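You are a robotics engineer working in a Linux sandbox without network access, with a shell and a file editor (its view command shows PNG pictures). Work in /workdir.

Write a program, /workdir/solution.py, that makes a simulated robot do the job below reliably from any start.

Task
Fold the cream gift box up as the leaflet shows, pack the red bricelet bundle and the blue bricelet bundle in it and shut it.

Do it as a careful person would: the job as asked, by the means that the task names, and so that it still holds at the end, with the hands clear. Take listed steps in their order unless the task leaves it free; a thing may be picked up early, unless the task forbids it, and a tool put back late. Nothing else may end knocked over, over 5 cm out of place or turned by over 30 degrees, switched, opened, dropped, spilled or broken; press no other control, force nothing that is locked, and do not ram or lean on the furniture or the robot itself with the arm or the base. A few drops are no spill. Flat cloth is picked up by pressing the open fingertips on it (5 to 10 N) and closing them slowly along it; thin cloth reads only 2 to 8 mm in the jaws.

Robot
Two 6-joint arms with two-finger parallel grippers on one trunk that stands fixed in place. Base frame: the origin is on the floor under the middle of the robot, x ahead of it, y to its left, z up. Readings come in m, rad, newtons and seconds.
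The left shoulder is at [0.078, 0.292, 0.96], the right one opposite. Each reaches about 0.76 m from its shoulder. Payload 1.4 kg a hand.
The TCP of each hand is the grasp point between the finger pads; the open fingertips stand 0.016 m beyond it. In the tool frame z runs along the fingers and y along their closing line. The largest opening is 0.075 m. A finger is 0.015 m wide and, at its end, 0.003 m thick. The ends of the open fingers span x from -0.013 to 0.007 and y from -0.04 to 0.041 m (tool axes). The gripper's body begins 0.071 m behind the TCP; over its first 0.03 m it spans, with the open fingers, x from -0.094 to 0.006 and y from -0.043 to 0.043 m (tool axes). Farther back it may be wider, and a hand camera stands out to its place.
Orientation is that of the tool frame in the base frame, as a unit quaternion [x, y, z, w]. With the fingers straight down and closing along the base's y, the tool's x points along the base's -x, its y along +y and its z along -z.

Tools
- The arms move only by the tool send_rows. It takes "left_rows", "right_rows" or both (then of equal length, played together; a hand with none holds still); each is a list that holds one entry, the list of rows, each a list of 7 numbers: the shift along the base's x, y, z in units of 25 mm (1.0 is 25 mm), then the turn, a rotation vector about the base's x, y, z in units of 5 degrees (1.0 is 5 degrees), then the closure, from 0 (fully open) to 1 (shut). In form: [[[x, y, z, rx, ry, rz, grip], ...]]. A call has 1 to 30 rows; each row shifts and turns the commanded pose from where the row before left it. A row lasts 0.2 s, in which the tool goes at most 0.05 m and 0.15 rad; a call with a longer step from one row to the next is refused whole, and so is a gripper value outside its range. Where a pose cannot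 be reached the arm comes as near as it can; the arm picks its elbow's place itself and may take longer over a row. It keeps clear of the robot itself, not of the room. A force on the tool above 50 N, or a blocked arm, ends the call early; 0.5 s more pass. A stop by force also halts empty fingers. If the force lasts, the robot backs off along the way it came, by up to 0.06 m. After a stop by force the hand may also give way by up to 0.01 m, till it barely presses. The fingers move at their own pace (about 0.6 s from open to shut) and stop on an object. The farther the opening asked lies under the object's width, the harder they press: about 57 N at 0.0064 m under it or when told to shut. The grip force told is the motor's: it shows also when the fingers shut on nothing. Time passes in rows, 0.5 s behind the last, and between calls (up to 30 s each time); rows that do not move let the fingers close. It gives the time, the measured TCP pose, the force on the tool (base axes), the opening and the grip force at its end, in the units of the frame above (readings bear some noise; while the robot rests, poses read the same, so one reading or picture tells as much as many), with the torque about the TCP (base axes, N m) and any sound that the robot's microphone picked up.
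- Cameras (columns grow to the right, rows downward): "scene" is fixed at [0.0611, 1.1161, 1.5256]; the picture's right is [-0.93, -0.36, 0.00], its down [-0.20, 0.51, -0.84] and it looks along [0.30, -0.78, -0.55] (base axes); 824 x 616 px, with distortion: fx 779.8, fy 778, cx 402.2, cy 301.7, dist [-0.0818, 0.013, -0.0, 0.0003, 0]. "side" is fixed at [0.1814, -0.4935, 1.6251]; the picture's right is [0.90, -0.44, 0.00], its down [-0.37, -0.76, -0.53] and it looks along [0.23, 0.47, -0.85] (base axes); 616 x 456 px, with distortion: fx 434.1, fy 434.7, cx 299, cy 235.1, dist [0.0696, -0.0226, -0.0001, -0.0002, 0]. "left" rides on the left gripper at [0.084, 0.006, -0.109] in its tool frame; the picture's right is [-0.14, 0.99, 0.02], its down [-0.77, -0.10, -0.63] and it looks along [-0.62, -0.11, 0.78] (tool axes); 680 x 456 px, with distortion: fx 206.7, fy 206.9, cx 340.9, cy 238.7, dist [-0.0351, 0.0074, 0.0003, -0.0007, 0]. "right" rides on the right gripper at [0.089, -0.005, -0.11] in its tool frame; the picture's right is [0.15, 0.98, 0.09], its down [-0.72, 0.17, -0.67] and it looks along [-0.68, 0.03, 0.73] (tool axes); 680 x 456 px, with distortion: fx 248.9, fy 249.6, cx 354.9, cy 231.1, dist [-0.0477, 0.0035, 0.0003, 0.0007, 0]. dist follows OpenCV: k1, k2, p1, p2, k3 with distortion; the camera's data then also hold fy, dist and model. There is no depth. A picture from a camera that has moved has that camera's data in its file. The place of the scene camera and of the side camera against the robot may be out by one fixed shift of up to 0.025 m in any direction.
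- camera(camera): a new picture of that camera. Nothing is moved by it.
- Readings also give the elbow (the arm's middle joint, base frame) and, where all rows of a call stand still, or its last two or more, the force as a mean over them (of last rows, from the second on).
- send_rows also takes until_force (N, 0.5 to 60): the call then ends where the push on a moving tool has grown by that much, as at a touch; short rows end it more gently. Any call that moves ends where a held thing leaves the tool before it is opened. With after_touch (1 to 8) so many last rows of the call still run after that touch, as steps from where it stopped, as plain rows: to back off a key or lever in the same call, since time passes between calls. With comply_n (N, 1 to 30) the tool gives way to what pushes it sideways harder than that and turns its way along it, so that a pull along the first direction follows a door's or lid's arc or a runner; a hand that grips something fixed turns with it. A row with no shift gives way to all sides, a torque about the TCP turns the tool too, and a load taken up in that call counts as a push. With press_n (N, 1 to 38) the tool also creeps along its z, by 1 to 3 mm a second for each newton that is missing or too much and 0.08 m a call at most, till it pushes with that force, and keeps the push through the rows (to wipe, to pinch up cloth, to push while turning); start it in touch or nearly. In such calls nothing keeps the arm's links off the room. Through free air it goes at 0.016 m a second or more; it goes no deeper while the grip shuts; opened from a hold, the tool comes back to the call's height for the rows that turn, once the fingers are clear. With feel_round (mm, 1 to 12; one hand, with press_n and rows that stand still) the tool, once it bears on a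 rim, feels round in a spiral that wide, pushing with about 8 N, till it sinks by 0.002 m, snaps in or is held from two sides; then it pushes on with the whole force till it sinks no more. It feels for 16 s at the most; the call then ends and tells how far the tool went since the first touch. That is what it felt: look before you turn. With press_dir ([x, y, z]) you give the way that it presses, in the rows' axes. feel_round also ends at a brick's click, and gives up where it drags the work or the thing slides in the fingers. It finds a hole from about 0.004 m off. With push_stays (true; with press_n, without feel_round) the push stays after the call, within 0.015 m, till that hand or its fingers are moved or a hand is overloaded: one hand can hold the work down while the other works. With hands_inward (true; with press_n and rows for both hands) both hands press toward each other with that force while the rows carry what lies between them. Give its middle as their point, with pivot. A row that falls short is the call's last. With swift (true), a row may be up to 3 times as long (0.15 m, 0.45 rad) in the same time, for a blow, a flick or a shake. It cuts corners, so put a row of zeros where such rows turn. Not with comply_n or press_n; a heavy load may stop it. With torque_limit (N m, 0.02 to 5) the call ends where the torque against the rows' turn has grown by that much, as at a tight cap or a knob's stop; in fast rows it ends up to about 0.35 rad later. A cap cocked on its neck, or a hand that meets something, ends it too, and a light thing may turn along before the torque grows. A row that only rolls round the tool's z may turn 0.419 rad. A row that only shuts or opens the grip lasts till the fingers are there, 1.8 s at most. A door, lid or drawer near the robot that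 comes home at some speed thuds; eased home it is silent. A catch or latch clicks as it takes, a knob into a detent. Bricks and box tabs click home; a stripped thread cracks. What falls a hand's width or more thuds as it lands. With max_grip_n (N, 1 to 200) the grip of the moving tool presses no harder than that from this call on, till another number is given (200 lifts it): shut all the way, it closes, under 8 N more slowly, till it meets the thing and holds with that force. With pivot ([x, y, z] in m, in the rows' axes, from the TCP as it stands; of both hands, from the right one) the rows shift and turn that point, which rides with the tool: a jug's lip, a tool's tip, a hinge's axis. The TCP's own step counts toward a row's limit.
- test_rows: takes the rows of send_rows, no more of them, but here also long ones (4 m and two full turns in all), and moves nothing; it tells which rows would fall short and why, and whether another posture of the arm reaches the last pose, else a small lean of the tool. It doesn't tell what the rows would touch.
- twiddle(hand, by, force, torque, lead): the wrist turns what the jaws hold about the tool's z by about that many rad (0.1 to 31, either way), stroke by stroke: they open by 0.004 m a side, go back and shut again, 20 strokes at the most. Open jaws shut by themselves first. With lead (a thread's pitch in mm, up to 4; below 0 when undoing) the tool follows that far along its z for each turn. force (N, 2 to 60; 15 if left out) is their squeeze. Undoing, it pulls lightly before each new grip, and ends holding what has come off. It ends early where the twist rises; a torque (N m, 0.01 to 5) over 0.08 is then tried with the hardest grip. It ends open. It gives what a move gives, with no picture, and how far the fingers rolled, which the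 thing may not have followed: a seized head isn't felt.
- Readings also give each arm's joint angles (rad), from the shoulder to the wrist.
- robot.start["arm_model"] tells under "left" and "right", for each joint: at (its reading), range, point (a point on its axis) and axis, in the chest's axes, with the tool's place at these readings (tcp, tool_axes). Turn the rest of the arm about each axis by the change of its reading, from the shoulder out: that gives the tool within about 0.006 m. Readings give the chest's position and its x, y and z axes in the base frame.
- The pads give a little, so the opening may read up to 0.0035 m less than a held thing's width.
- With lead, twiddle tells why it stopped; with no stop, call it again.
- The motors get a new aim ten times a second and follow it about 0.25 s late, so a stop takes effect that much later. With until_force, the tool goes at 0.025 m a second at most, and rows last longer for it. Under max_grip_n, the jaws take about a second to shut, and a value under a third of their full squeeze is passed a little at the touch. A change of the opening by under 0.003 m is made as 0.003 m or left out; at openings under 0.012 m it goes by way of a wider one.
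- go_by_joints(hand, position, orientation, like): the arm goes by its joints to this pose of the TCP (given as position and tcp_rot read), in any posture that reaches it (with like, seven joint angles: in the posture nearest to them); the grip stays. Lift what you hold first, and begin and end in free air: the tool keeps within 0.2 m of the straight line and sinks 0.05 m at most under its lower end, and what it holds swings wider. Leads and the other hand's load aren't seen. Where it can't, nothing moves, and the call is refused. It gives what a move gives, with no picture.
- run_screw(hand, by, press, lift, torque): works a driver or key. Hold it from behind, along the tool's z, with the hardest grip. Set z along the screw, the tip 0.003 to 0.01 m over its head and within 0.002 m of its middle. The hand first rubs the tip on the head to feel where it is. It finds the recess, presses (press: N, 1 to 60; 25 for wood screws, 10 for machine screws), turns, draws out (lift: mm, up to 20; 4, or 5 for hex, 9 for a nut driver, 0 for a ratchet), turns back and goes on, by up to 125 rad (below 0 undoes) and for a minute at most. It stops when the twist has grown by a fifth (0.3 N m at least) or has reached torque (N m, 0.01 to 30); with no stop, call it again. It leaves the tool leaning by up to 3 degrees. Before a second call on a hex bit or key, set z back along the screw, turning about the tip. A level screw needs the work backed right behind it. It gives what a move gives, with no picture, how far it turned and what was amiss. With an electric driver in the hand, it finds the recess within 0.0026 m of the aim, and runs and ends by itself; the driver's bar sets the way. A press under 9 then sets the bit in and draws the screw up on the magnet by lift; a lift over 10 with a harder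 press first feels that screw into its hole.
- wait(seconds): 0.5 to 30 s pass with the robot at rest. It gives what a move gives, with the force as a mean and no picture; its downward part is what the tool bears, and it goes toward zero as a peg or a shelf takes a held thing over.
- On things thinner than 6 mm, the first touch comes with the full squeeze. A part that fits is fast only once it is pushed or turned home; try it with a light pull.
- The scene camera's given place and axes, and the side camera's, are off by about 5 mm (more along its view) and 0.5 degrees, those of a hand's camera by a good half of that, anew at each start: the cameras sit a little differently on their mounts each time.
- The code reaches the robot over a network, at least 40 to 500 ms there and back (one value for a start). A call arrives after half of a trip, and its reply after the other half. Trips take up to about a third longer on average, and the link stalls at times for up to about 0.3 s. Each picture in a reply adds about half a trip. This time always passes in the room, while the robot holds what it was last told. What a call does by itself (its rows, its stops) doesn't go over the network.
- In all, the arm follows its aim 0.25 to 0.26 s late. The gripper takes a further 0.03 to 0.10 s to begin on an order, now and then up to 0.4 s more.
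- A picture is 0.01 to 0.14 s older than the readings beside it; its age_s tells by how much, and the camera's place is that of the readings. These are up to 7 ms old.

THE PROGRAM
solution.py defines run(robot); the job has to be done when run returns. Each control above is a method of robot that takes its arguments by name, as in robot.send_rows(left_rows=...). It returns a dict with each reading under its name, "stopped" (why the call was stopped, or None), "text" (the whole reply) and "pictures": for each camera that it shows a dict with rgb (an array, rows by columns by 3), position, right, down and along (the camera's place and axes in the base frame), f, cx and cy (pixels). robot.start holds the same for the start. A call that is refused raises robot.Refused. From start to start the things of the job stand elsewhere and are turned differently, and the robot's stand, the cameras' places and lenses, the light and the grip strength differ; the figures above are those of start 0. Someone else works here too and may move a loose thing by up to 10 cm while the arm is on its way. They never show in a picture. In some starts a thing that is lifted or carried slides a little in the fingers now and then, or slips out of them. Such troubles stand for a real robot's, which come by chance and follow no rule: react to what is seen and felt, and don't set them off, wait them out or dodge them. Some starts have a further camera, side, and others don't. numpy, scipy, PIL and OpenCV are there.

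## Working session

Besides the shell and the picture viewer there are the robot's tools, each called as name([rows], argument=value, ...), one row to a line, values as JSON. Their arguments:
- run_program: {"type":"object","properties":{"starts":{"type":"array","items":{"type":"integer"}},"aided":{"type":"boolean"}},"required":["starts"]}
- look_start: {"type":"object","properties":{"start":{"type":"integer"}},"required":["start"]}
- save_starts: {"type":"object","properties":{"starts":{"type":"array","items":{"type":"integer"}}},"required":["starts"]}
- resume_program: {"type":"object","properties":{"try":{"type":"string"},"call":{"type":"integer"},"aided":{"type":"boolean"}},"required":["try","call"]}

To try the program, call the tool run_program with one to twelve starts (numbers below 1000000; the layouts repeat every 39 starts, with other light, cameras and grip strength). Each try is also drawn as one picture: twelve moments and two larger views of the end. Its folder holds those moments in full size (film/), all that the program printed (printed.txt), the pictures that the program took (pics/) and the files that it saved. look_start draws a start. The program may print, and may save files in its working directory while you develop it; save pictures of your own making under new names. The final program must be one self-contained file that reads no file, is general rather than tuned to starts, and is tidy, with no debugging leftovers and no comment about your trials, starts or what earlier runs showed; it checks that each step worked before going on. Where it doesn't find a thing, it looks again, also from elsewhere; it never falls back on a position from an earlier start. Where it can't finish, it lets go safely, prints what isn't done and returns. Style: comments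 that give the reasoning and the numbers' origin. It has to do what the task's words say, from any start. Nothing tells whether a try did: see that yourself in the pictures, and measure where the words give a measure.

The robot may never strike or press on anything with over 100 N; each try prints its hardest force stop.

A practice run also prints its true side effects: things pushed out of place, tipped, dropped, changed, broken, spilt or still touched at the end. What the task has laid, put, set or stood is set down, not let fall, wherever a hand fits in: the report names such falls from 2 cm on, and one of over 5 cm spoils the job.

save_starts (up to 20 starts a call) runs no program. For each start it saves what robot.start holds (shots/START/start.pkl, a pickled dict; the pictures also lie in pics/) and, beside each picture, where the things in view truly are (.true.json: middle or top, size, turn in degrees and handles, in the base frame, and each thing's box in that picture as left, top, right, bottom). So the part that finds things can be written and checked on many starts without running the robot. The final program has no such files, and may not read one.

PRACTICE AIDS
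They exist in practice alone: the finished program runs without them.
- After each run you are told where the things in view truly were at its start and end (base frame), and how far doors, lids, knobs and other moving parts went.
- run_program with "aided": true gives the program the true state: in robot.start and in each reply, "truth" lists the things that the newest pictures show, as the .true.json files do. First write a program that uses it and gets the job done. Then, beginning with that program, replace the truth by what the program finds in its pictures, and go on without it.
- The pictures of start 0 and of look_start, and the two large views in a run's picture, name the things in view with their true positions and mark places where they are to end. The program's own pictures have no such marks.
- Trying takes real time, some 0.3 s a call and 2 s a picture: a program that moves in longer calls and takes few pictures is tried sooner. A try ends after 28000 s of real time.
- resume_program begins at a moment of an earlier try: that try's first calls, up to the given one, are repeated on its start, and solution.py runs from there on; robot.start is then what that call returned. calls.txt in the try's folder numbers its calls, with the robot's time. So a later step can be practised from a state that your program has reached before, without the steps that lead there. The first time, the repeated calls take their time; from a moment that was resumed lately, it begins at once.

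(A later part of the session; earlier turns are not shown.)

View /workdir/tmp/m.png

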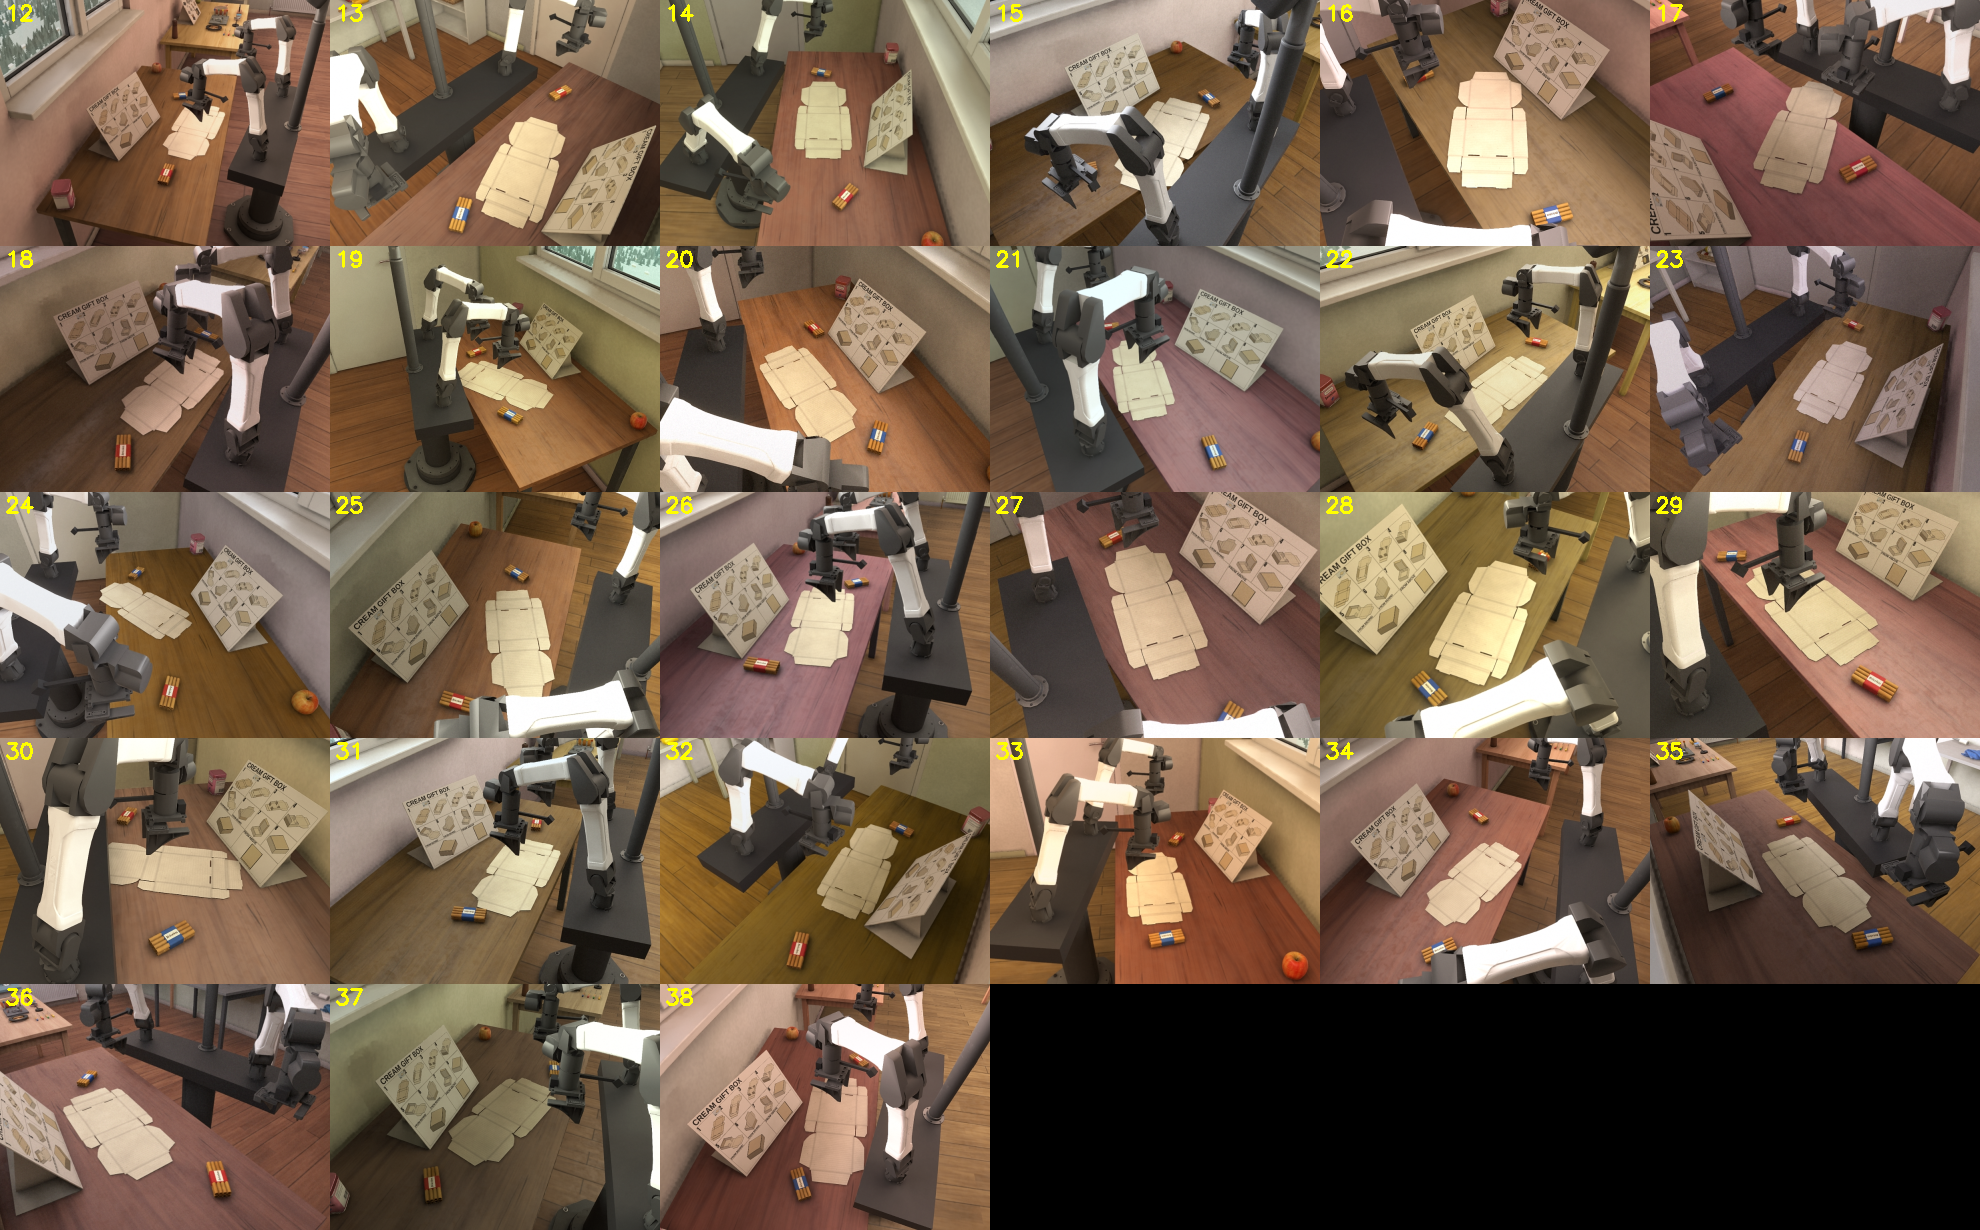

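```bash
cd /workdir; cat > tmp/lib.py <<'E'
import pickle, json, glob, numpy as np, cv2
def load(s):
    st=pickle.load(open(f'/workdir/shots/{s}/start.pkl','rb'))
    T={};B={}
    for f in glob.glob(f'/workdir/shots/{s}/pics/*.true.json'):
        for t in json.load(open(f))['things']:
            if 'bundle' in t['name']: B[tuple(t['centre'])]=t
            else: T[t['name'].replace('cream gift box','').strip() or 'box']=t
    return st,T,list(B.values())
def proj(c,P):
    P=np.asarray(P,float)-np.asarray(c['position'])
    z=P@np.asarray(c['along']); x=P@np.asarray(c['right'])/z; y=P@np.asarray(c['down'])/z
    k1,k2,p1,p2,k3=c['dist']; r2=x*x+y*y; d=1+k1*r2+k2*r2*r2+k3*r2**3
    u=x*d+2*p1*x*y+p2*(r2+2*x*x); v=y*d+p1*(r2+2*y*y)+2*p2*x*y
    return np.stack([c['f']*u+c['cx'],c['fy']*v+c['cy']],-1)
def rect(c,o,ex,ey,xr,yr,res):
    xs=np.arange(xr[0],xr[1],res); ys=np.arange(yr[0],yr[1],res)
    X,Y=np.meshgrid(xs,ys)
    P=np.asarray(o)+X[...,None]*np.asarray(ex)+Y[...,None]*np.asarray(ey)
    uv=proj(c,P).astype(np.float32)
    return cv2.remap(c['rgb'],uv[...,0],uv[...,1],cv2.INTER_CUBIC)
E
python3 - <<'E'
import sys; sys.path.insert(0,'/workdir/tmp')
from lib import *
out=[]
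for s in (27,16):
    st,T,B=load(s)
    b=T['box'];a=np.radians(b['yaw']);ex=np.array([np.cos(a),np.sin(a),0]);ey=np.array([-np.sin(a),np.cos(a),0])
    out.append(rect(st['pictures']['scene'],b['centre'],ey,ex,(-.25,.38),(-.17,.17),0.0005))
cv2.imwrite('/workdir/tmp/a.png',np.vstack(out)[...,::-1])
st,T,B=load(4)
im=st['pictures']['scene']['rgb']
k=824/494
src=np.float32([[341,401-370],[486,482-370],[416,582-370],[294,500-370]])*k
H=cv2.getPerspectiveTransform(src.astype(np.float32),np.float32([[20,20],[1280,20],[1280,900],[20,900]]))
cv2.imwrite('/workdir/tmp/b.png',cv2.warpPerspective(im,H,(1300,920),flags=cv2.INTER_CUBIC)[...,::-1])
for s in range(39):
    st,T,B=load(s)
    b=T['box'];
    # refine yaw
    a=np.radians(b['yaw']);R=np.array([[np.cos(a),np.sin(a)],[-np.sin(a),np.cos(a)]])
    f=lambda p:tuple(int(round(v*1000)) for v in R@(np.array(p[:2])-b['centre'][:2]))
    if s in (27,16,1,2):
        print(s,b['size'],T['inside']['size'],f(T['inside']['top']))
        for k,t in T.items():
            if 'pivot' in t: print('   ',k,'c',f(t['centre']),'p',f(t['pivot']),[f(h) for h in t.get('handles',[])],t['shut_open'])
E
```

```text
1 [0.172, 0.174, 0.003] [0.145, 0.137] (-1, 2)
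    left lid wing c (-101, 221) p (-83, 218) [(-115, 233)] [90.0, 0.0]
    left front ear c (-111, -115) p (-111, -84) [(-101, -138)] [90.0, 0.0]
    wall top c (-1, -139) p (0, -136) [] [90.0, 0.0]
    front wall c (0, -112) p (0, -87) [] [90.0, 0.0]
    inner wall c (0, -167) p (0, -142) [(0, -182)] [90.0, 0.0]
    left back ear c (-111, 111) p (-112, 84) [(-102, 132)] [90.0, 0.0]
    lid c (-2, 219) p (-1, 136) [] [90.0, 0.0]
    left side c (-111, 0) p (-87, 0) [] [90.0, 0.0]
    lid flap c (-2, 321) p (-1, 300) [(-1, 333)] [90.0, 0.0]
    back wall c (-1, 112) p (-1, 87) [] [90.0, 0.0]
    right front ear c (110, -114) p (111, -83) [(106, -137)] [90.0, 0.0]
    right side c (111, 0) p (86, 0) [] [90.0, 0.0]
2 [0.174, 0.175, 0.003] [0.148, 0.138] (0, 1)
    right lid wing c (101, 220) p (83, 217) [(114, 231)] [90.0, 0.0]
    left front ear c (-111, -115) p (-111, -84) [(-102, -139)] [90.0, 0.0]
    right back ear c (110, 110) p (111, 84) [(107, 130)] [90.0, 0.0]
    left side c (-111, 1) p (-87, 0) [] [90.0, 0.0]
    lid c (1, 217) p (0, 134) [] [90.0, 0.0]
    front wall c (0, -110) p (-1, -87) [] [90.0, 0.0]
    wall top c (-1, -137) p (-1, -133) [] [90.0, 0.0]
    back wall c (0, 111) p (0, 87) [] [90.0, 0.0]
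    inner wall c (-1, -163) p (0, -140) [(-1, -178)] [90.0, 0.0]
    lid flap c (1, 317) p (1, 299) [(1, 330)] [90.0, 0.0]
    right side c (110, 0) p (87, 0) [] [90.0, 0.0]
    left lid wing c (-100, 220) p (-83, 217) [(-113, 232)] [90.0, 0.0]
16 [0.171, 0.16, 0.003] [0.144, 0.123] (0, 1)
    left side c (-111, -1) p (-85, -1) [] [90.0, 0.0]
    left back ear c (-111, 105) p (-112, 76) [(-100, 127)] [90.0, 0.0]
    left front ear c (-110, -108) p (-112, -77) [(-100, -131)] [90.0, 0.0]
    left lid wing c (-101, 209) p (-81, 206) [(-116, 220)] [90.0, 0.0]
    back wall c (0, 106) p (0, 80) [] [90.0, 0.0]
    front wall c (0, -106) p (0, -80) [] [90.0, 0.0]
    lid c (0, 207) p (-1, 131) [] [90.0, 0.0]
    wall top c (1, -136) p (0, -132) [] [90.0, 0.0]
    inner wall c (1, -164) p (0, -138) [(1, -181)] [90.0, 0.0]
    right side c (111, 0) p (85, 1) [] [90.0, 0.0]
    lid flap c (-1, 303) p (0, 281) [(0, 316)] [90.0, 0.0]
    right back ear c (111, 105) p (112, 77) [(106, 128)] [90.0, 0.0]
27 [0.162, 0.176, 0.003] [0.135, 0.139] (0, 1)
    left back ear c (-108, 113) p (-109, 84) [(-97, 136)] [90.0, 0.0]
    back wall c (-1, 115) p (-1, 87) [] [90.0, 0.0]
    left lid wing c (-98, 226) p (-78, 223) [(-113, 237)] [90.0, 0.0]
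    lid c (-1, 223) p (-1, 141) [] [90.0, 0.0]
    left side c (-107, -1) p (-81, -1) [] [90.0, 0.0]
    right back ear c (107, 114) p (108, 85) [(101, 136)] [90.0, 0.0]
    right lid wing c (96, 227) p (75, 223) [(111, 238)] [90.0, 0.0]
    lid flap c (-1, 328) p (-2, 305) [(-2, 342)] [90.0, 0.0]
    right side c (108, 0) p (80, 0) [] [90.0, 0.0]
    left front ear c (-108, -115) p (-109, -86) [(-96, -137)] [90.0, 0.0]
    front wall c (0, -115) p (0, -88) [] [90.0, 0.0]
    wall top c (0, -145) p (1, -141) [] [90.0, 0.0]
```

View /workdir/tmp/a.png

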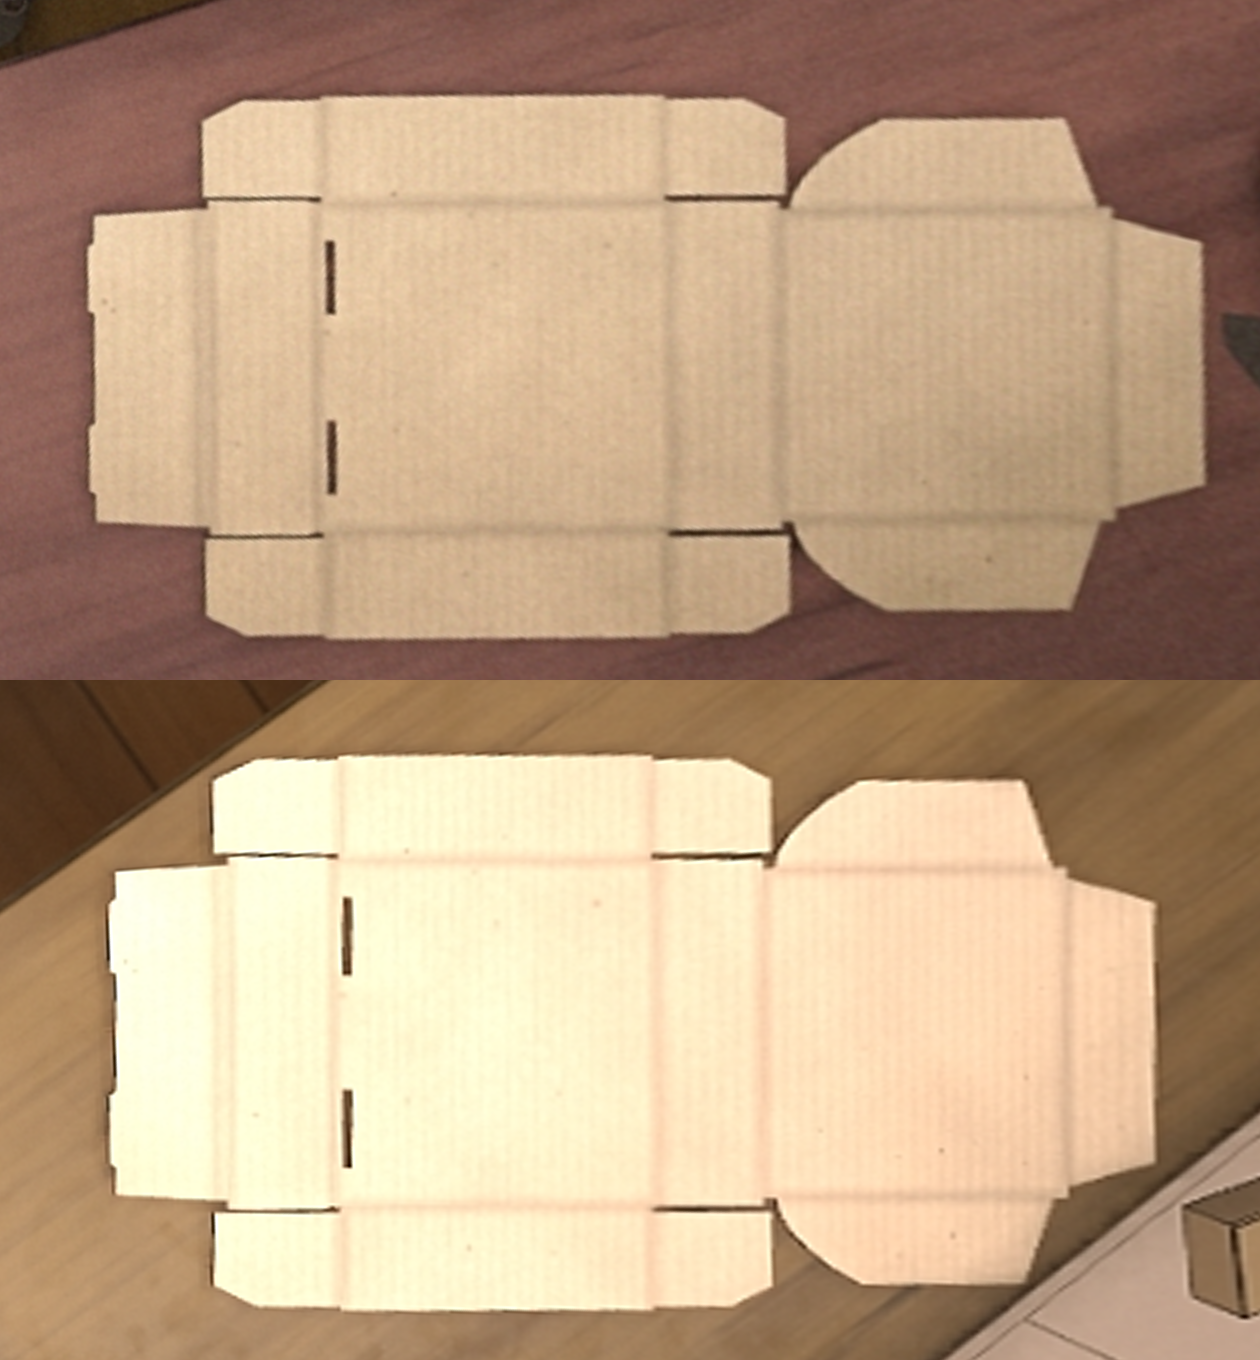

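View /workdir/tmp/b.png

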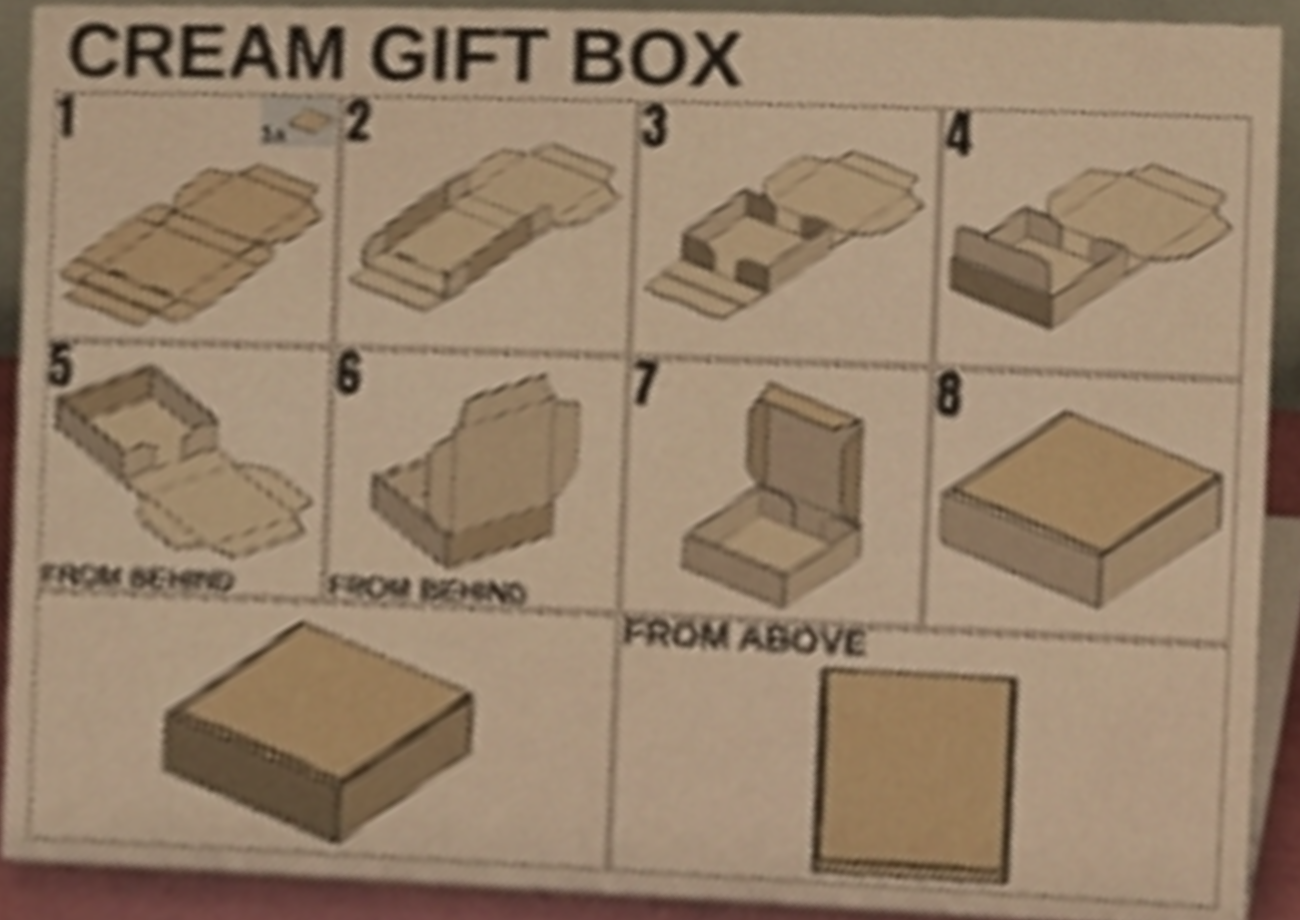

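```bash
cd /workdir; python3 - <<'E'
import sys; sys.path.insert(0,'/workdir/tmp')
from lib import *
from scipy.spatial.transform import Rotation as Ro
c=[]
for s in range(39):
    st,T,B=load(s)
    for cam in ('scene','side'):
        p=st['pictures'][cam]
        for h in ('left','right'):
            P=np.array(st[h+'_position'])+[0.02,0,0.06]
            uv=proj(p,P); d=P-p['position']; z=d@p['along']; sc=p['f']/z
            r=0.13*sc
            H,W=p['rgb'].shape[:2]
            if z>0 and r<uv[0]<W-r and r<uv[1]<H-r:
                c.append((sc,s,cam,h,uv,r,np.degrees(np.arctan2(d[1],d[0])),np.degrees(np.arcsin(d[2]/np.linalg.norm(d)))))
c.sort(key=lambda x:-x[0])
out=[]
for sc,s,cam,h,uv,r,az,el in c[:12]:
    print(round(sc),s,cam,h,round(az),round(el))
    im=load(s)[0]['pictures'][cam]['rgb']
    out.append(cv2.resize((255*(im[int(uv[1]-r):int(uv[1]+r),int(uv[0]-r):int(uv[0]+r)]/255.)**0.6).astype(np.uint8),(420,420),interpolation=cv2.INTER_CUBIC))
cv2.imwrite('/workdir/tmp/a.png',np.vstack([np.hstack(out[i*4:i*4+4]) for i in range(3)])[...,::-1])
E
```

```text
1052 29 scene right 61 -36
1050 35 scene left -144 -41
982 30 scene right 81 -31
966 8 scene right 70 -37
958 3 scene left -74 -34
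928 23 scene right 173 -57
900 15 scene left -28 -52
886 16 scene left 82 -41
880 37 scene left -98 -38
850 28 scene right -77 -42
828 17 scene left -155 -39
823 7 scene right 156 -40
```

View /workdir/tmp/a.png

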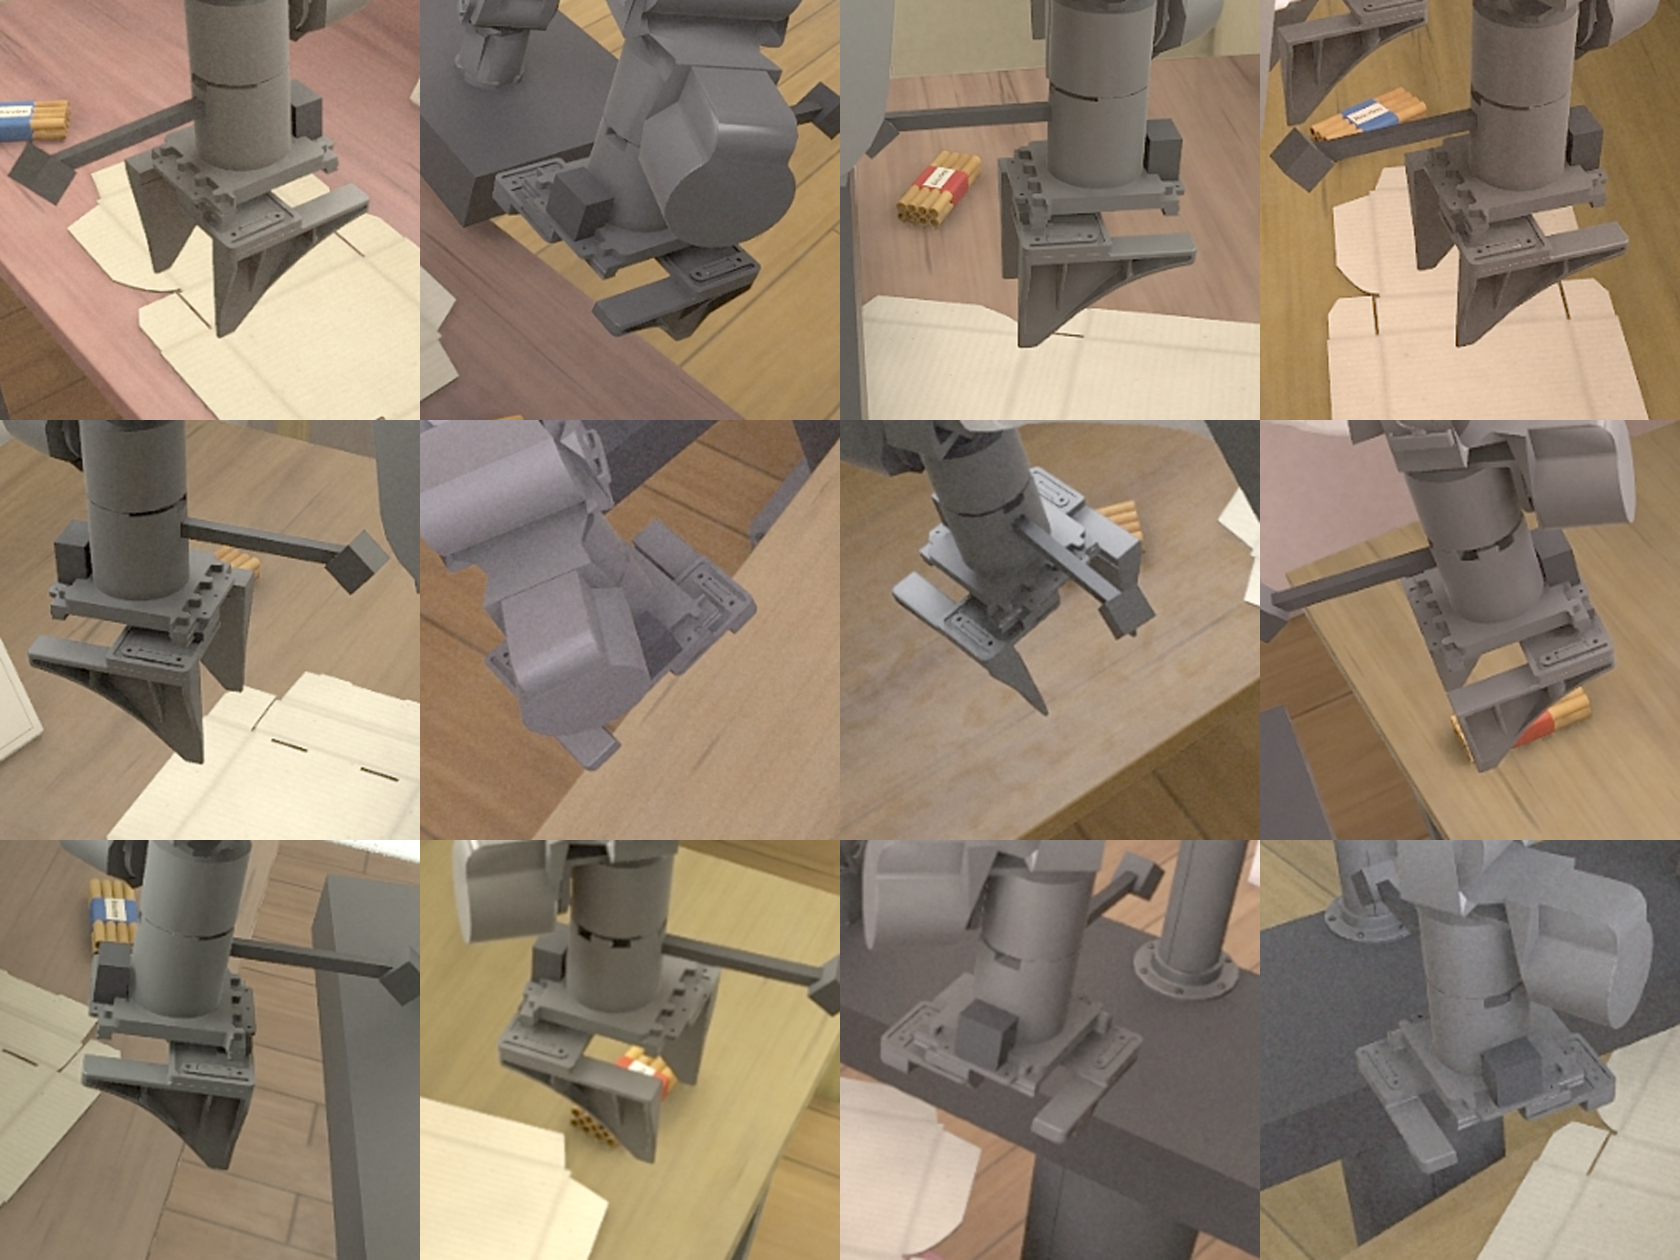

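```bash
cd /workdir
cat > solution.py <<'E'
import numpy as np, time
def run(robot):
    print([a for a in dir(robot) if not a.startswith('_')])
    def show(r,tag):
        print(tag, r['time'], r['right_position'], r['right_tcp_rot'], r['right_wrist_force'], r['right_gripper_width'], r['stopped'], list(r.get('pictures',{})))
    show(robot.start,'start')
    r=robot.send_rows(right_rows=[[[0.4,0.4,0,0,0,0,1]]*10]); show(r,'+0.1,+0.1'); print(r['text']); print(r.keys()); print(r.get('truth'))
    for i in range(3):
        r=robot.send_rows(right_rows=[[[0,0,0,0,0,0,1]]]); show(r,'zero')
    for i in range(6):
        r=robot.send_rows(right_rows=[[[0.08,0,0,0,0,0,1]]]); show(r,'+2mm x')
    for i in range(6):
        r=robot.send_rows(right_rows=[[[-0.08,0,0,0,0,0,1]]]); show(r,'-2mm x')
    for i in range(6):
        r=robot.send_rows(right_rows=[[[0,-0.08,0,0,0,0,1]]]); show(r,'-2mm y')
    for i in range(6):
        r=robot.send_rows(right_rows=[[[0,0.08,0,0,0,0,1]]]); show(r,'+2mm y')
    r=robot.send_rows(right_rows=[[[0,0,-0.6,0,0,0,1]]*10]); show(r,'-.15z')
    r=robot.send_rows(right_rows=[[[0,0,-0.12,0,0,0,1]]*25],until_force=6); show(r,'touch'); print(r['text'])
    for i in range(8):
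        r=robot.send_rows(right_rows=[[[0,0,-0.08,0,0,0,1]]]); show(r,'-2mm z')
    for i in range(16):
        r=robot.send_rows(right_rows=[[[0,0,0.08,0,0,0,1]]]); show(r,'+2mm z')
    r=robot.camera(camera='right'); print(r.keys(), r['text']); print([t['name'] for t in r.get('truth')])
    r=robot.test_rows(right_rows=[[[0,0,4,0,0,0,1],[20,0,0,0,0,0,1]]]); print(r.keys(), r['text'])
    r=robot.send_rows(right_rows=[[[0,0,0.6,0,0,0,1]]*10]); show(r,'+.15z')
    r=robot.camera(camera='scene'); print([t['name'] for t in r.get('truth')])
E
```

```text
(no output)
```

run_program(starts=[0], aided=true)

```text
start 0: the program ran to its end; ended at 77 s after 58 calls; force stops 0; side effects: none; picture: runs/003_start0/film.png
truly, at the start (base frame, m): cream gift box middle [0.446, 0.084, 0.743], turned 37.0 degrees; bricelet bundle middle [0.571, -0.327, 0.754], turned 158.0 degrees; cream gift box inside top [0.445, 0.085, 0.745], turned 37.0 degrees; bricelet bundle middle [0.429, 0.46, 0.754], turned -168.0 degrees; cream gift box left lid wing middle [0.241, 0.189, 0.743], turned to 0.0 degrees (shut 90.0, open 0.0); cream gift box lid middle [0.325, 0.247, 0.743], turned to -0.0 degrees (shut 90.0, open 0.0); cream gift box left back ear middle [0.295, 0.101, 0.743], turned to 0.0 degrees (shut 90.0, open 0.0); cream gift box back wall middle [0.384, 0.168, 0.743], turned to -0.0 degrees (shut 90.0, open 0.0); cream gift box lid flap middle [0.268, 0.323, 0.743], turned to 0.0 degrees (shut 90.0, open 0.0); cream gift box right lid wing middle [0.404, 0.31, 0.743], turned to 0.0 degrees (shut 90.0, open 0.0); cream gift box left side middle [0.356, 0.018, 0.743], turned to 0.0 degrees (shut 90.0, open 0.0); cream gift box right back ear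 middle [0.473, 0.234, 0.743], turned to 0.0 degrees (shut 90.0, open 0.0); cream gift box right side middle [0.535, 0.151, 0.743], turned to 0.0 degrees (shut 90.0, open 0.0); cream gift box left front ear middle [0.421, -0.069, 0.743], turned to -0.0 degrees (shut 90.0, open 0.0); cream gift box front wall middle [0.508, 0.0, 0.743], turned to -0.0 degrees (shut 90.0, open 0.0); cream gift box wall top middle [0.524, -0.022, 0.743], turned to -0.0 degrees (shut 90.0, open 0.0)
truly, at the end (base frame, m): cream gift box middle [0.446, 0.084, 0.743], turned 37.0 degrees; bricelet bundle middle [0.571, -0.327, 0.754], turned 158.0 degrees; cream gift box inside top [0.445, 0.085, 0.745], turned 37.0 degrees; bricelet bundle middle [0.429, 0.46, 0.754], turned -168.0 degrees; cream gift box left lid wing middle [0.241, 0.189, 0.743], turned to 0.0 degrees (shut 90.0, open 0.0); cream gift box lid middle [0.325, 0.247, 0.743], turned to -0.0 degrees (shut 90.0, open 0.0); cream gift box left back ear middle [0.295, 0.101, 0.743], turned to 0.0 degrees (shut 90.0, open 0.0); cream gift box back wall middle [0.384, 0.168, 0.743], turned to -0.0 degrees (shut 90.0, open 0.0); cream gift box lid flap middle [0.268, 0.323, 0.743], turned to 0.0 degrees (shut 90.0, open 0.0); cream gift box left front ear middle [0.421, -0.069, 0.743], turned to -0.0 degrees (shut 90.0, open 0.0); cream gift box right lid wing middle [0.404, 0.31, 0.743], turned to 0.0 degrees (shut 90.0, open 0.0); cream gift box left side middle [0.356, 0.018, 0.743], turned to 0.0 degrees (shut 90.0, open 0.0); cream gift box right back ear middle [0.473, 0.234, 0.743], turned to 0.0 degrees (shut 90.0, open 0.0); cream gift box inner wall middle [0.541, -0.044, 0.743], turned to 0.0 degrees (shut 90.0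, open 0.0); cream gift box right side middle [0.535, 0.151, 0.743], turned to 0.0 degrees (shut 90.0, open 0.0); cream gift box wall top middle [0.524, -0.022, 0.743], turned to -0.0 degrees (shut 90.0, open 0.0)
truly, parts that move: cream gift box left lid wing turns from 90 (shut) to 0 (open) degrees: 0 at the start, 0 to 0 on the way, 0 at the end; cream gift box lid turns from 90 (shut) to 0 (open) degrees: -0 at the start, -0 to -0 on the way, -0 at the end; cream gift box left back ear turns from 90 (shut) to 0 (open) degrees: 0 at the start, 0 to 0 on the way, 0 at the end; cream gift box back wall turns from 90 (shut) to 0 (open) degrees: -0 at the start, -0 to -0 on the way, -0 at the end; cream gift box lid flap turns from 90 (shut) to 0 (open) degrees: 0 at the start, 0 to 0 on the way, 0 at the end; cream gift box right lid wing turns from 90 (shut) to 0 (open) degrees: 0 at the start, 0 to 0 on the way, 0 at the end; cream gift box left side turns from 90 (shut) to 0 (open) degrees: 0 at the start, 0 to 0 on the way, 0 at the end; cream gift box right back ear turns from 90 (shut) to 0 (open) degrees: 0 at the start, 0 to 0 on the way, 0 at the end
11, 0.7576] [0.001, 1.0, -0.004, 0.002] [-1.2, -0.3, 6.0] 0.0 None []
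+2mm z 58.7 [0.3898, -0.3312, 0.7577] [0.001, 1.0, -0.004, 0.002] [-1.1, 0.0, 5.1] 0.0 None []
+2mm z 59.9 [0.3898, -0.3309, 0.7578] [0.001, 1.0, -0.004, 0.002] [-0.1, -0.2, 3.2] 0.0 None []
+2mm z 61.1 [0.3899, -0.3305, 0.7581] [0.0, 1.0, -0.004, 0.002] [-1.5, -0.6, 1.7] 0.0 None []
+2mm z 62.3 [0.3899, -0.3308, 0.7581] [0.001, 1.0, -0.004, 0.002] [-0.1, -0.7, 1.2] 0.0 None []
+2mm z 63.5 [0.3895, -0.331, 0.7581] [0.001, 1.0, -0.004, 0.001] [-3.4, -1.1, 0.4] 0.0 None []
+2mm z 64.7 [0.3895, -0.3311, 0.7584] [0.001, 1.0, -0.003, 0.0] [-3.9, 1.0, 0.1] 0.0 None []
+2mm z 65.8 [0.388, -0.331, 0.7588] [0.001, 1.0, -0.003, -0.003] [0.7, 0.2, -1.8] 0.0 None []
+2mm z 67.0 [0.3865, -0.3308, 0.7595] [0.001, 1.0, -0.003, -0.006] [0.2, -1.1, -3.6] 0.0 None []
+2mm z 68.2 [0.3862, -0.3305, 0.7616] [0.001, 1.0, -0.003, -0.006] [2.4, -0.5, -2.2] 0.0 None []
+2mm z 69.4 [0.3861, -0.3303, 0.7625] [0.001, 1.0, -0.003, -0.006] [0.0, -0.9, -2.1] 0.0 None []
+2mm z 70.6 [0.3854, -0.3308, 0.7647] [0.001, 1.0, -0.003, -0.007] [-0.1, 0.6, -2.2] 0.0 None []
+2mm z 71.8 [0.3858, -0.3307, 0.7676] [0.001, 1.0, -0.003, -0.005] [-0.1, -0.8, -1.7] 0.0 None []
dict_keys(['stopped', 'text', 'taken', 'truth', 'pictures']) taken
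['cream gift box', 'bricelet bundle', 'cream gift box inside', 'bricelet bundle', 'cream gift box left front ear', 'cream gift box left lid wing', 'cream gift box lid', 'cream gift box left back ear', 'cream gift box back wall', 'cream gift box lid flap', 'cream gift box right lid wing', 'cream gift box inner wall', 'cream gift box left side', 'cream gift box wall top', 'cream gift box right back ear', 'cream gift box front wall']
dict_keys(['stopped', 'text', 'right hand would fall short', 'truth', 'pictures']) right hand would fall short: row 2 (row 2: joint 4 at its end (1 is at the shoulder); short by 0.36 m and 0.0 rad; no clear posture reaches the last pose from here)
+.15z 76.0 [0.3869, -0.3312, 0.9173] [0.001, 1.0, -0.003, -0.007] [-0.4, 0.0, -2.7] 0.0 None []
['cream gift box', 'bricelet bundle', 'cream gift box inside', 'bricelet bundle', 'cream gift box left lid wing', 'cream gift box lid', 'cream gift box left back ear', 'cream gift box back wall', 'cream gift box lid flap', 'cream gift box left front ear', 'cream gift box right lid wing', 'cream gift box left side', 'cream gift box right back ear', 'cream gift box inner wall', 'cream gift box right side', 'cream gift box wall top']
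```

```bash
cd /workdir; ls runs/003_start0 runs/003_start0/*/; head -20 runs/003_start0/calls.txt; cut -c1-260 runs/003_start0/printed.txt | head -90
```

```text
runs/003_start0:
calls.txt
film
film.png
pics
printed.txt
solution.py

runs/003_start0/film/:
00_0s.png
01_5s.png
02_17s.png
03_23s.png
04_29s.png
05_35s.png
06_49s.png
07_55s.png
08_61s.png
09_67s.png
10_76s.png
11_77s.png

runs/003_start0/pics/:
000_left.json
000_left.png
000_right.json
000_right.png
000_scene.json
000_scene.png
000_side.json
000_side.png
066_right.json
066_right.png
070_scene.json
070_scene.png
1 2.8 s send_rows
2 4.0 s send_rows
3 5.2 s send_rows
4 6.4 s send_rows
5 7.6 s send_rows
6 8.8 s send_rows
7 10.0 s send_rows
8 11.1 s send_rows
9 12.3 s send_rows
10 13.5 s send_rows
11 14.7 s send_rows
12 15.9 s send_rows
13 17.1 s send_rows
14 18.3 s send_rows
15 19.5 s send_rows
16 20.7 s send_rows
17 21.9 s send_rows
18 23.1 s send_rows
19 24.3 s send_rows
20 25.5 s send_rows
['Refused', 'start']
start 0.0 [0.2862, -0.4305, 0.9521] [0.002, 1.0, -0.006, -0.003] [-0.3, -0.4, -0.1] 0.075 None ['scene', 'right', 'left', 'side']
+0.1,+0.1 2.8 [0.3845, -0.3316, 0.954] [0.0, 1.0, -0.004, -0.002] [-6.8, -0.6, -2.4] 0.0 None []
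time: 2.8
left_position: [0.2767, 0.1874, 1.0169]
left_tcp_rot: [0.0, 1.0, -0.001, 0.0]
left_wrist_force: [-1.3, 0.3, -0.1]
left_wrist_torque: [0.01, -0.04, 0.01]
left_gripper_width: 0.075
left_finger_force: 0.1
left_joint angles: [0.407, 0.051, 0.0, 1.627, 1.463, 1.569, 0.407]
left_elbow: [0.0911, 0.287, 1.2239]
right_position: [0.3845, -0.3316, 0.954]
right_tcp_rot: [0.0, 1.0, -0.004, -0.002]
right_wrist_force: [-6.8, -0.6, -2.4]
right_wrist_torque: [0.0, -0.08, 0.04]
right_gripper_width: 0.0
right_finger_force: 43.2
right_joint angles: [-0.082, 0.382, 0.0, 1.473, 1.29, 1.578, -0.082]
right_elbow: [0.1779, -0.3099, 1.2051]
right joints allow a turn about the tool's z of: [2.269, -2.094]
chest position: [0.0, 0.0001, 0.96]
chest axes: [[1.0, 0.0, 0.0], [0.0, 1.0, 0.0], [0.0, 0.0, 1.0]]
dict_keys(['stopped', 'text', 'time', 'left_position', 'left_tcp_rot', 'left_wrist_force', 'left_wrist_torque', 'left_gripper_width', 'left_finger_force', 'left_joint angles', 'left_elbow', 'right_position', 'right_tcp_rot', 'right_wrist_force', 'right_wrist_t
[{'name': 'cream gift box', 'centre': [0.446, 0.084, 0.743], 'size': [0.174, 0.159, 0.003], 'yaw': 37.0, 'tilt': 0, 'foot_top_z': [0.742, 0.745]}, {'name': 'bricelet bundle', 'centre': [0.571, -0.327, 0.754], 'size': [0.116, 0.049, 0.025], 'yaw': 158.0, 'tilt'
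zero 4.0 [0.3847, -0.3316, 0.954] [0.0, 1.0, -0.004, -0.001] [-5.5, 0.1, -1.8] 0.0 None []
zero 5.2 [0.3847, -0.3316, 0.954] [0.0, 1.0, -0.004, -0.001] [-5.7, -0.5, -2.0] 0.0 None []
zero 6.4 [0.3847, -0.3316, 0.954] [0.0, 1.0, -0.004, -0.001] [-5.5, 0.4, -1.5] 0.0 None []
+2mm x 7.6 [0.3872, -0.332, 0.9531] [0.0, 1.0, -0.004, -0.002] [-5.7, 0.0, -1.3] 0.0 None []
+2mm x 8.8 [0.3892, -0.3321, 0.9525] [0.0, 1.0, -0.004, -0.002] [-6.3, -0.5, -2.4] 0.0 None []
+2mm x 10.0 [0.3911, -0.3316, 0.9528] [0.0, 1.0, -0.004, -0.002] [-8.1, -0.8, -3.7] 0.0 None []
+2mm x 11.1 [0.393, -0.3317, 0.9524] [0.0, 1.0, -0.004, -0.002] [-4.9, -0.5, -2.4] 0.0 None []
+2mm x 12.3 [0.3951, -0.3312, 0.9526] [0.0, 1.0, -0.004, -0.002] [-8.0, -1.0, -3.8] 0.0 None []
+2mm x 13.5 [0.3978, -0.3313, 0.9527] [0.0, 1.0, -0.004, -0.001] [-1.0, 0.5, -0.3] 0.0 None []
-2mm x 14.7 [0.3978, -0.3312, 0.9527] [0.0, 1.0, -0.004, -0.001] [-1.6, -0.9, -1.1] 0.0 None []
-2mm x 15.9 [0.3976, -0.3308, 0.9525] [0.0, 1.0, -0.004, -0.001] [2.7, -0.3, 1.9] 0.0 None []
-2mm x 17.1 [0.3938, -0.3305, 0.9499] [0.0, 1.0, -0.003, -0.008] [5.3, -0.3, 0.6] 0.0 None []
-2mm x 18.3 [0.3911, -0.3303, 0.9497] [0.0, 1.0, -0.003, -0.009] [9.0, -1.7, 1.4] 0.0 None []
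-2mm x 19.5 [0.3898, -0.33, 0.9503] [0.0, 1.0, -0.003, -0.009] [4.4, -1.1, 0.8] 0.0 None []
-2mm x 20.7 [0.3871, -0.3305, 0.9495] [0.001, 1.0, -0.003, -0.01] [7.9, -0.8, 1.5] 0.0 None []
-2mm y 21.9 [0.3869, -0.3315, 0.9492] [0.002, 1.0, -0.003, -0.01] [6.9, 0.0, 1.4] 0.0 None []
-2mm y 23.1 [0.3868, -0.3318, 0.9492] [0.002, 1.0, -0.003, -0.01] [2.4, 0.1, 0.7] 0.0 None []
-2mm y 24.3 [0.3866, -0.3328, 0.9494] [0.001, 1.0, -0.003, -0.01] [6.2, 0.2, 1.9] 0.0 None []
-2mm y 25.5 [0.3866, -0.3357, 0.9493] [0.001, 1.0, -0.003, -0.01] [1.1, 0.8, -0.4] 0.0 None []
-2mm y 26.7 [0.3862, -0.3381, 0.9492] [0.002, 1.0, -0.003, -0.01] [2.1, 0.9, -0.5] 0.0 None []
-2mm y 27.9 [0.386, -0.3396, 0.9493] [0.001, 1.0, -0.003, -0.01] [2.0, 0.7, -0.3] 0.0 None []
+2mm y 29.1 [0.3861, -0.3391, 0.9493] [0.001, 1.0, -0.003, -0.01] [2.4, 0.1, 0.0] 0.0 None []
+2mm y 30.3 [0.3862, -0.3382, 0.9495] [0.0, 1.0, -0.003, -0.01] [1.9, -1.1, -0.6] 0.0 None []
+2mm y 31.5 [0.3867, -0.3372, 0.9491] [0.001, 1.0, -0.003, -0.01] [3.8, -1.7, 1.4] 0.0 None []
+2mm y 32.7 [0.3867, -0.3349, 0.9496] [0.0, 1.0, -0.003, -0.01] [4.2, -0.9, 1.8] 0.0 None []
+2mm y 33.9 [0.3867, -0.3338, 0.9494] [0.0, 1.0, -0.003, -0.009] [3.3, -1.1, 0.6] 0.0 None []
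+2mm y 35.0 [0.3866, -0.3314, 0.9491] [0.0, 1.0, -0.003, -0.009] [4.9, -1.4, 1.4] 0.0 None []
-.15z 38.0 [0.3883, -0.3314, 0.808] [0.001, 1.0, -0.003, 0.003] [0.5, 0.0, 2.3] 0.0 None []
touch 43.1 [0.3898, -0.3309, 0.758] [0.001, 1.0, -0.003, 0.001] [-0.2, 0.0, 0.3] 0.0 stopped in row 20 (right hand): the force on the tool changed by as much as was asked; the commanded pose now lies on the row's line, as far along as the tool got []
time: 43.1
left_position: [0.2767, 0.1874, 1.0169]
left_tcp_rot: [0.0, 1.0, -0.001, 0.0]
left_wrist_force: [0.2, 0.2, -1.3]
left_wrist_torque: [-0.01, 0.01, 0.0]
left_gripper_width: 0.075
left_finger_force: 0.1
left_joint angles: [0.407, 0.051, 0.0, 1.627, 1.463, 1.569, 0.407]
left_elbow: [0.0911, 0.287, 1.2239]
right_position: [0.3898, -0.3309, 0.758]
right_tcp_rot: [0.001, 1.0, -0.003, 0.001]
right_wrist_force: [-0.2, 0.0, 0.3]
right_wrist_torque: [0.0, 0.06, -0.02]
right_gripper_width: 0.0
right_finger_force: 43.1
right_joint angles: [-0.08, 0.677, 0.0, 1.859, 0.602, 1.576, -0.079]
right_elbow: [0.2452, -0.3151, 1.1657]
right joints allow a turn about the tool's z of: [2.269, -2.094]
chest position: [0.0, 0.0001, 0.96]
chest axes: [[1.0, 0.0, 0.0], [0.0, 1.0, 0.0], [0.0, 0.0, 1.0]]
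stopped in row 20 (right hand): the force on the tool changed by as much as was asked; the commanded pose now lies on the row's line, as far along as the tool got
-2mm z 44.3 [0.39, -0.3311, 0.7579] [0.001, 1.0, -0.004, 0.002] [-0.8, -0.3, 0.2] 0.0 None []
-2mm z 45.5 [0.39, -0.3312, 0.7578] [0.001, 1.0, -0.004, 0.002] [-1.5, 0.1, 2.3] 0.0 None []
-2mm z 46.7 [0.39, -0.3312, 0.7577] [0.001, 1.0, -0.004, 0.002] [-0.6, 1.2, 3.0] 0.0 None []
-2mm z 47.9 [0.39, -0.3312, 0.7576] [0.001, 1.0, -0.004, 0.002] [-1.9, 0.2, 4.6] 0.0 None []
-2mm z 49.1 [0.39, -0.3312, 0.7575] [0.001, 1.0, -0.004, 0.002] [-2.2, -0.5, 5.3] 0.0 None []
-2mm z 50.3 [0.3897, -0.3313, 0.7574] [0.001, 1.0, -0.004, 0.002] [-2.7, 0.3, 7.2] 0.0 None []
-2mm z 51.5 [0.3897, -0.3313, 0.7573] [0.001, 1.0, -0.004, 0.002] [-2.9, -0.2, 7.1] 0.0 None []
-2mm z 52.7 [0.3897, -0.3314, 0.7572] [0.001, 1.0, -0.004, 0.002] [-2.9, 0.9, 8.5] 0.0 None []
+2mm z 53.9 [0.3897, -0.331, 0.7573] [0.001, 1.0, -0.004, 0.002] [-1.9, -0.4, 8.1] 0.0 None []
+2mm z 55.1 [0.3898, -0.331, 0.7575] [0.001, 1.0, -0.004, 0.002] [-0.4, 0.6, 6.2] 0.0 None []
+2mm z 56.3 [0.3898, -0.3309, 0.7575] [0.001, 1.0, -0.004, 0.002] [-1.8, -0.8, 7.9] 0.0 None []
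+2mm z 57.5 [0.3898, -0.3311, 0.7576] [0.001, 1.0, -0.004, 0.002] [-1.2, -0.3, 6.0] 0.0 None []
+2mm z 58.7 [0.3898, -0.3312, 0.7577] [0.001, 1.0, -0.004, 0.002] [-1.1, 0.0, 5.1] 0.0 None []
+2mm z 59.9 [0.3898, -0.3309, 0.7578] [0.001, 1.0, -0.004, 0.002] [-0.1, -0.2, 3.2] 0.0 None []
+2mm z 61.1 [0.3899, -0.3305, 0.7581] [0.0, 1.0, -0.004, 0.002] [-1.5, -0.6, 1.7] 0.0 None []
```

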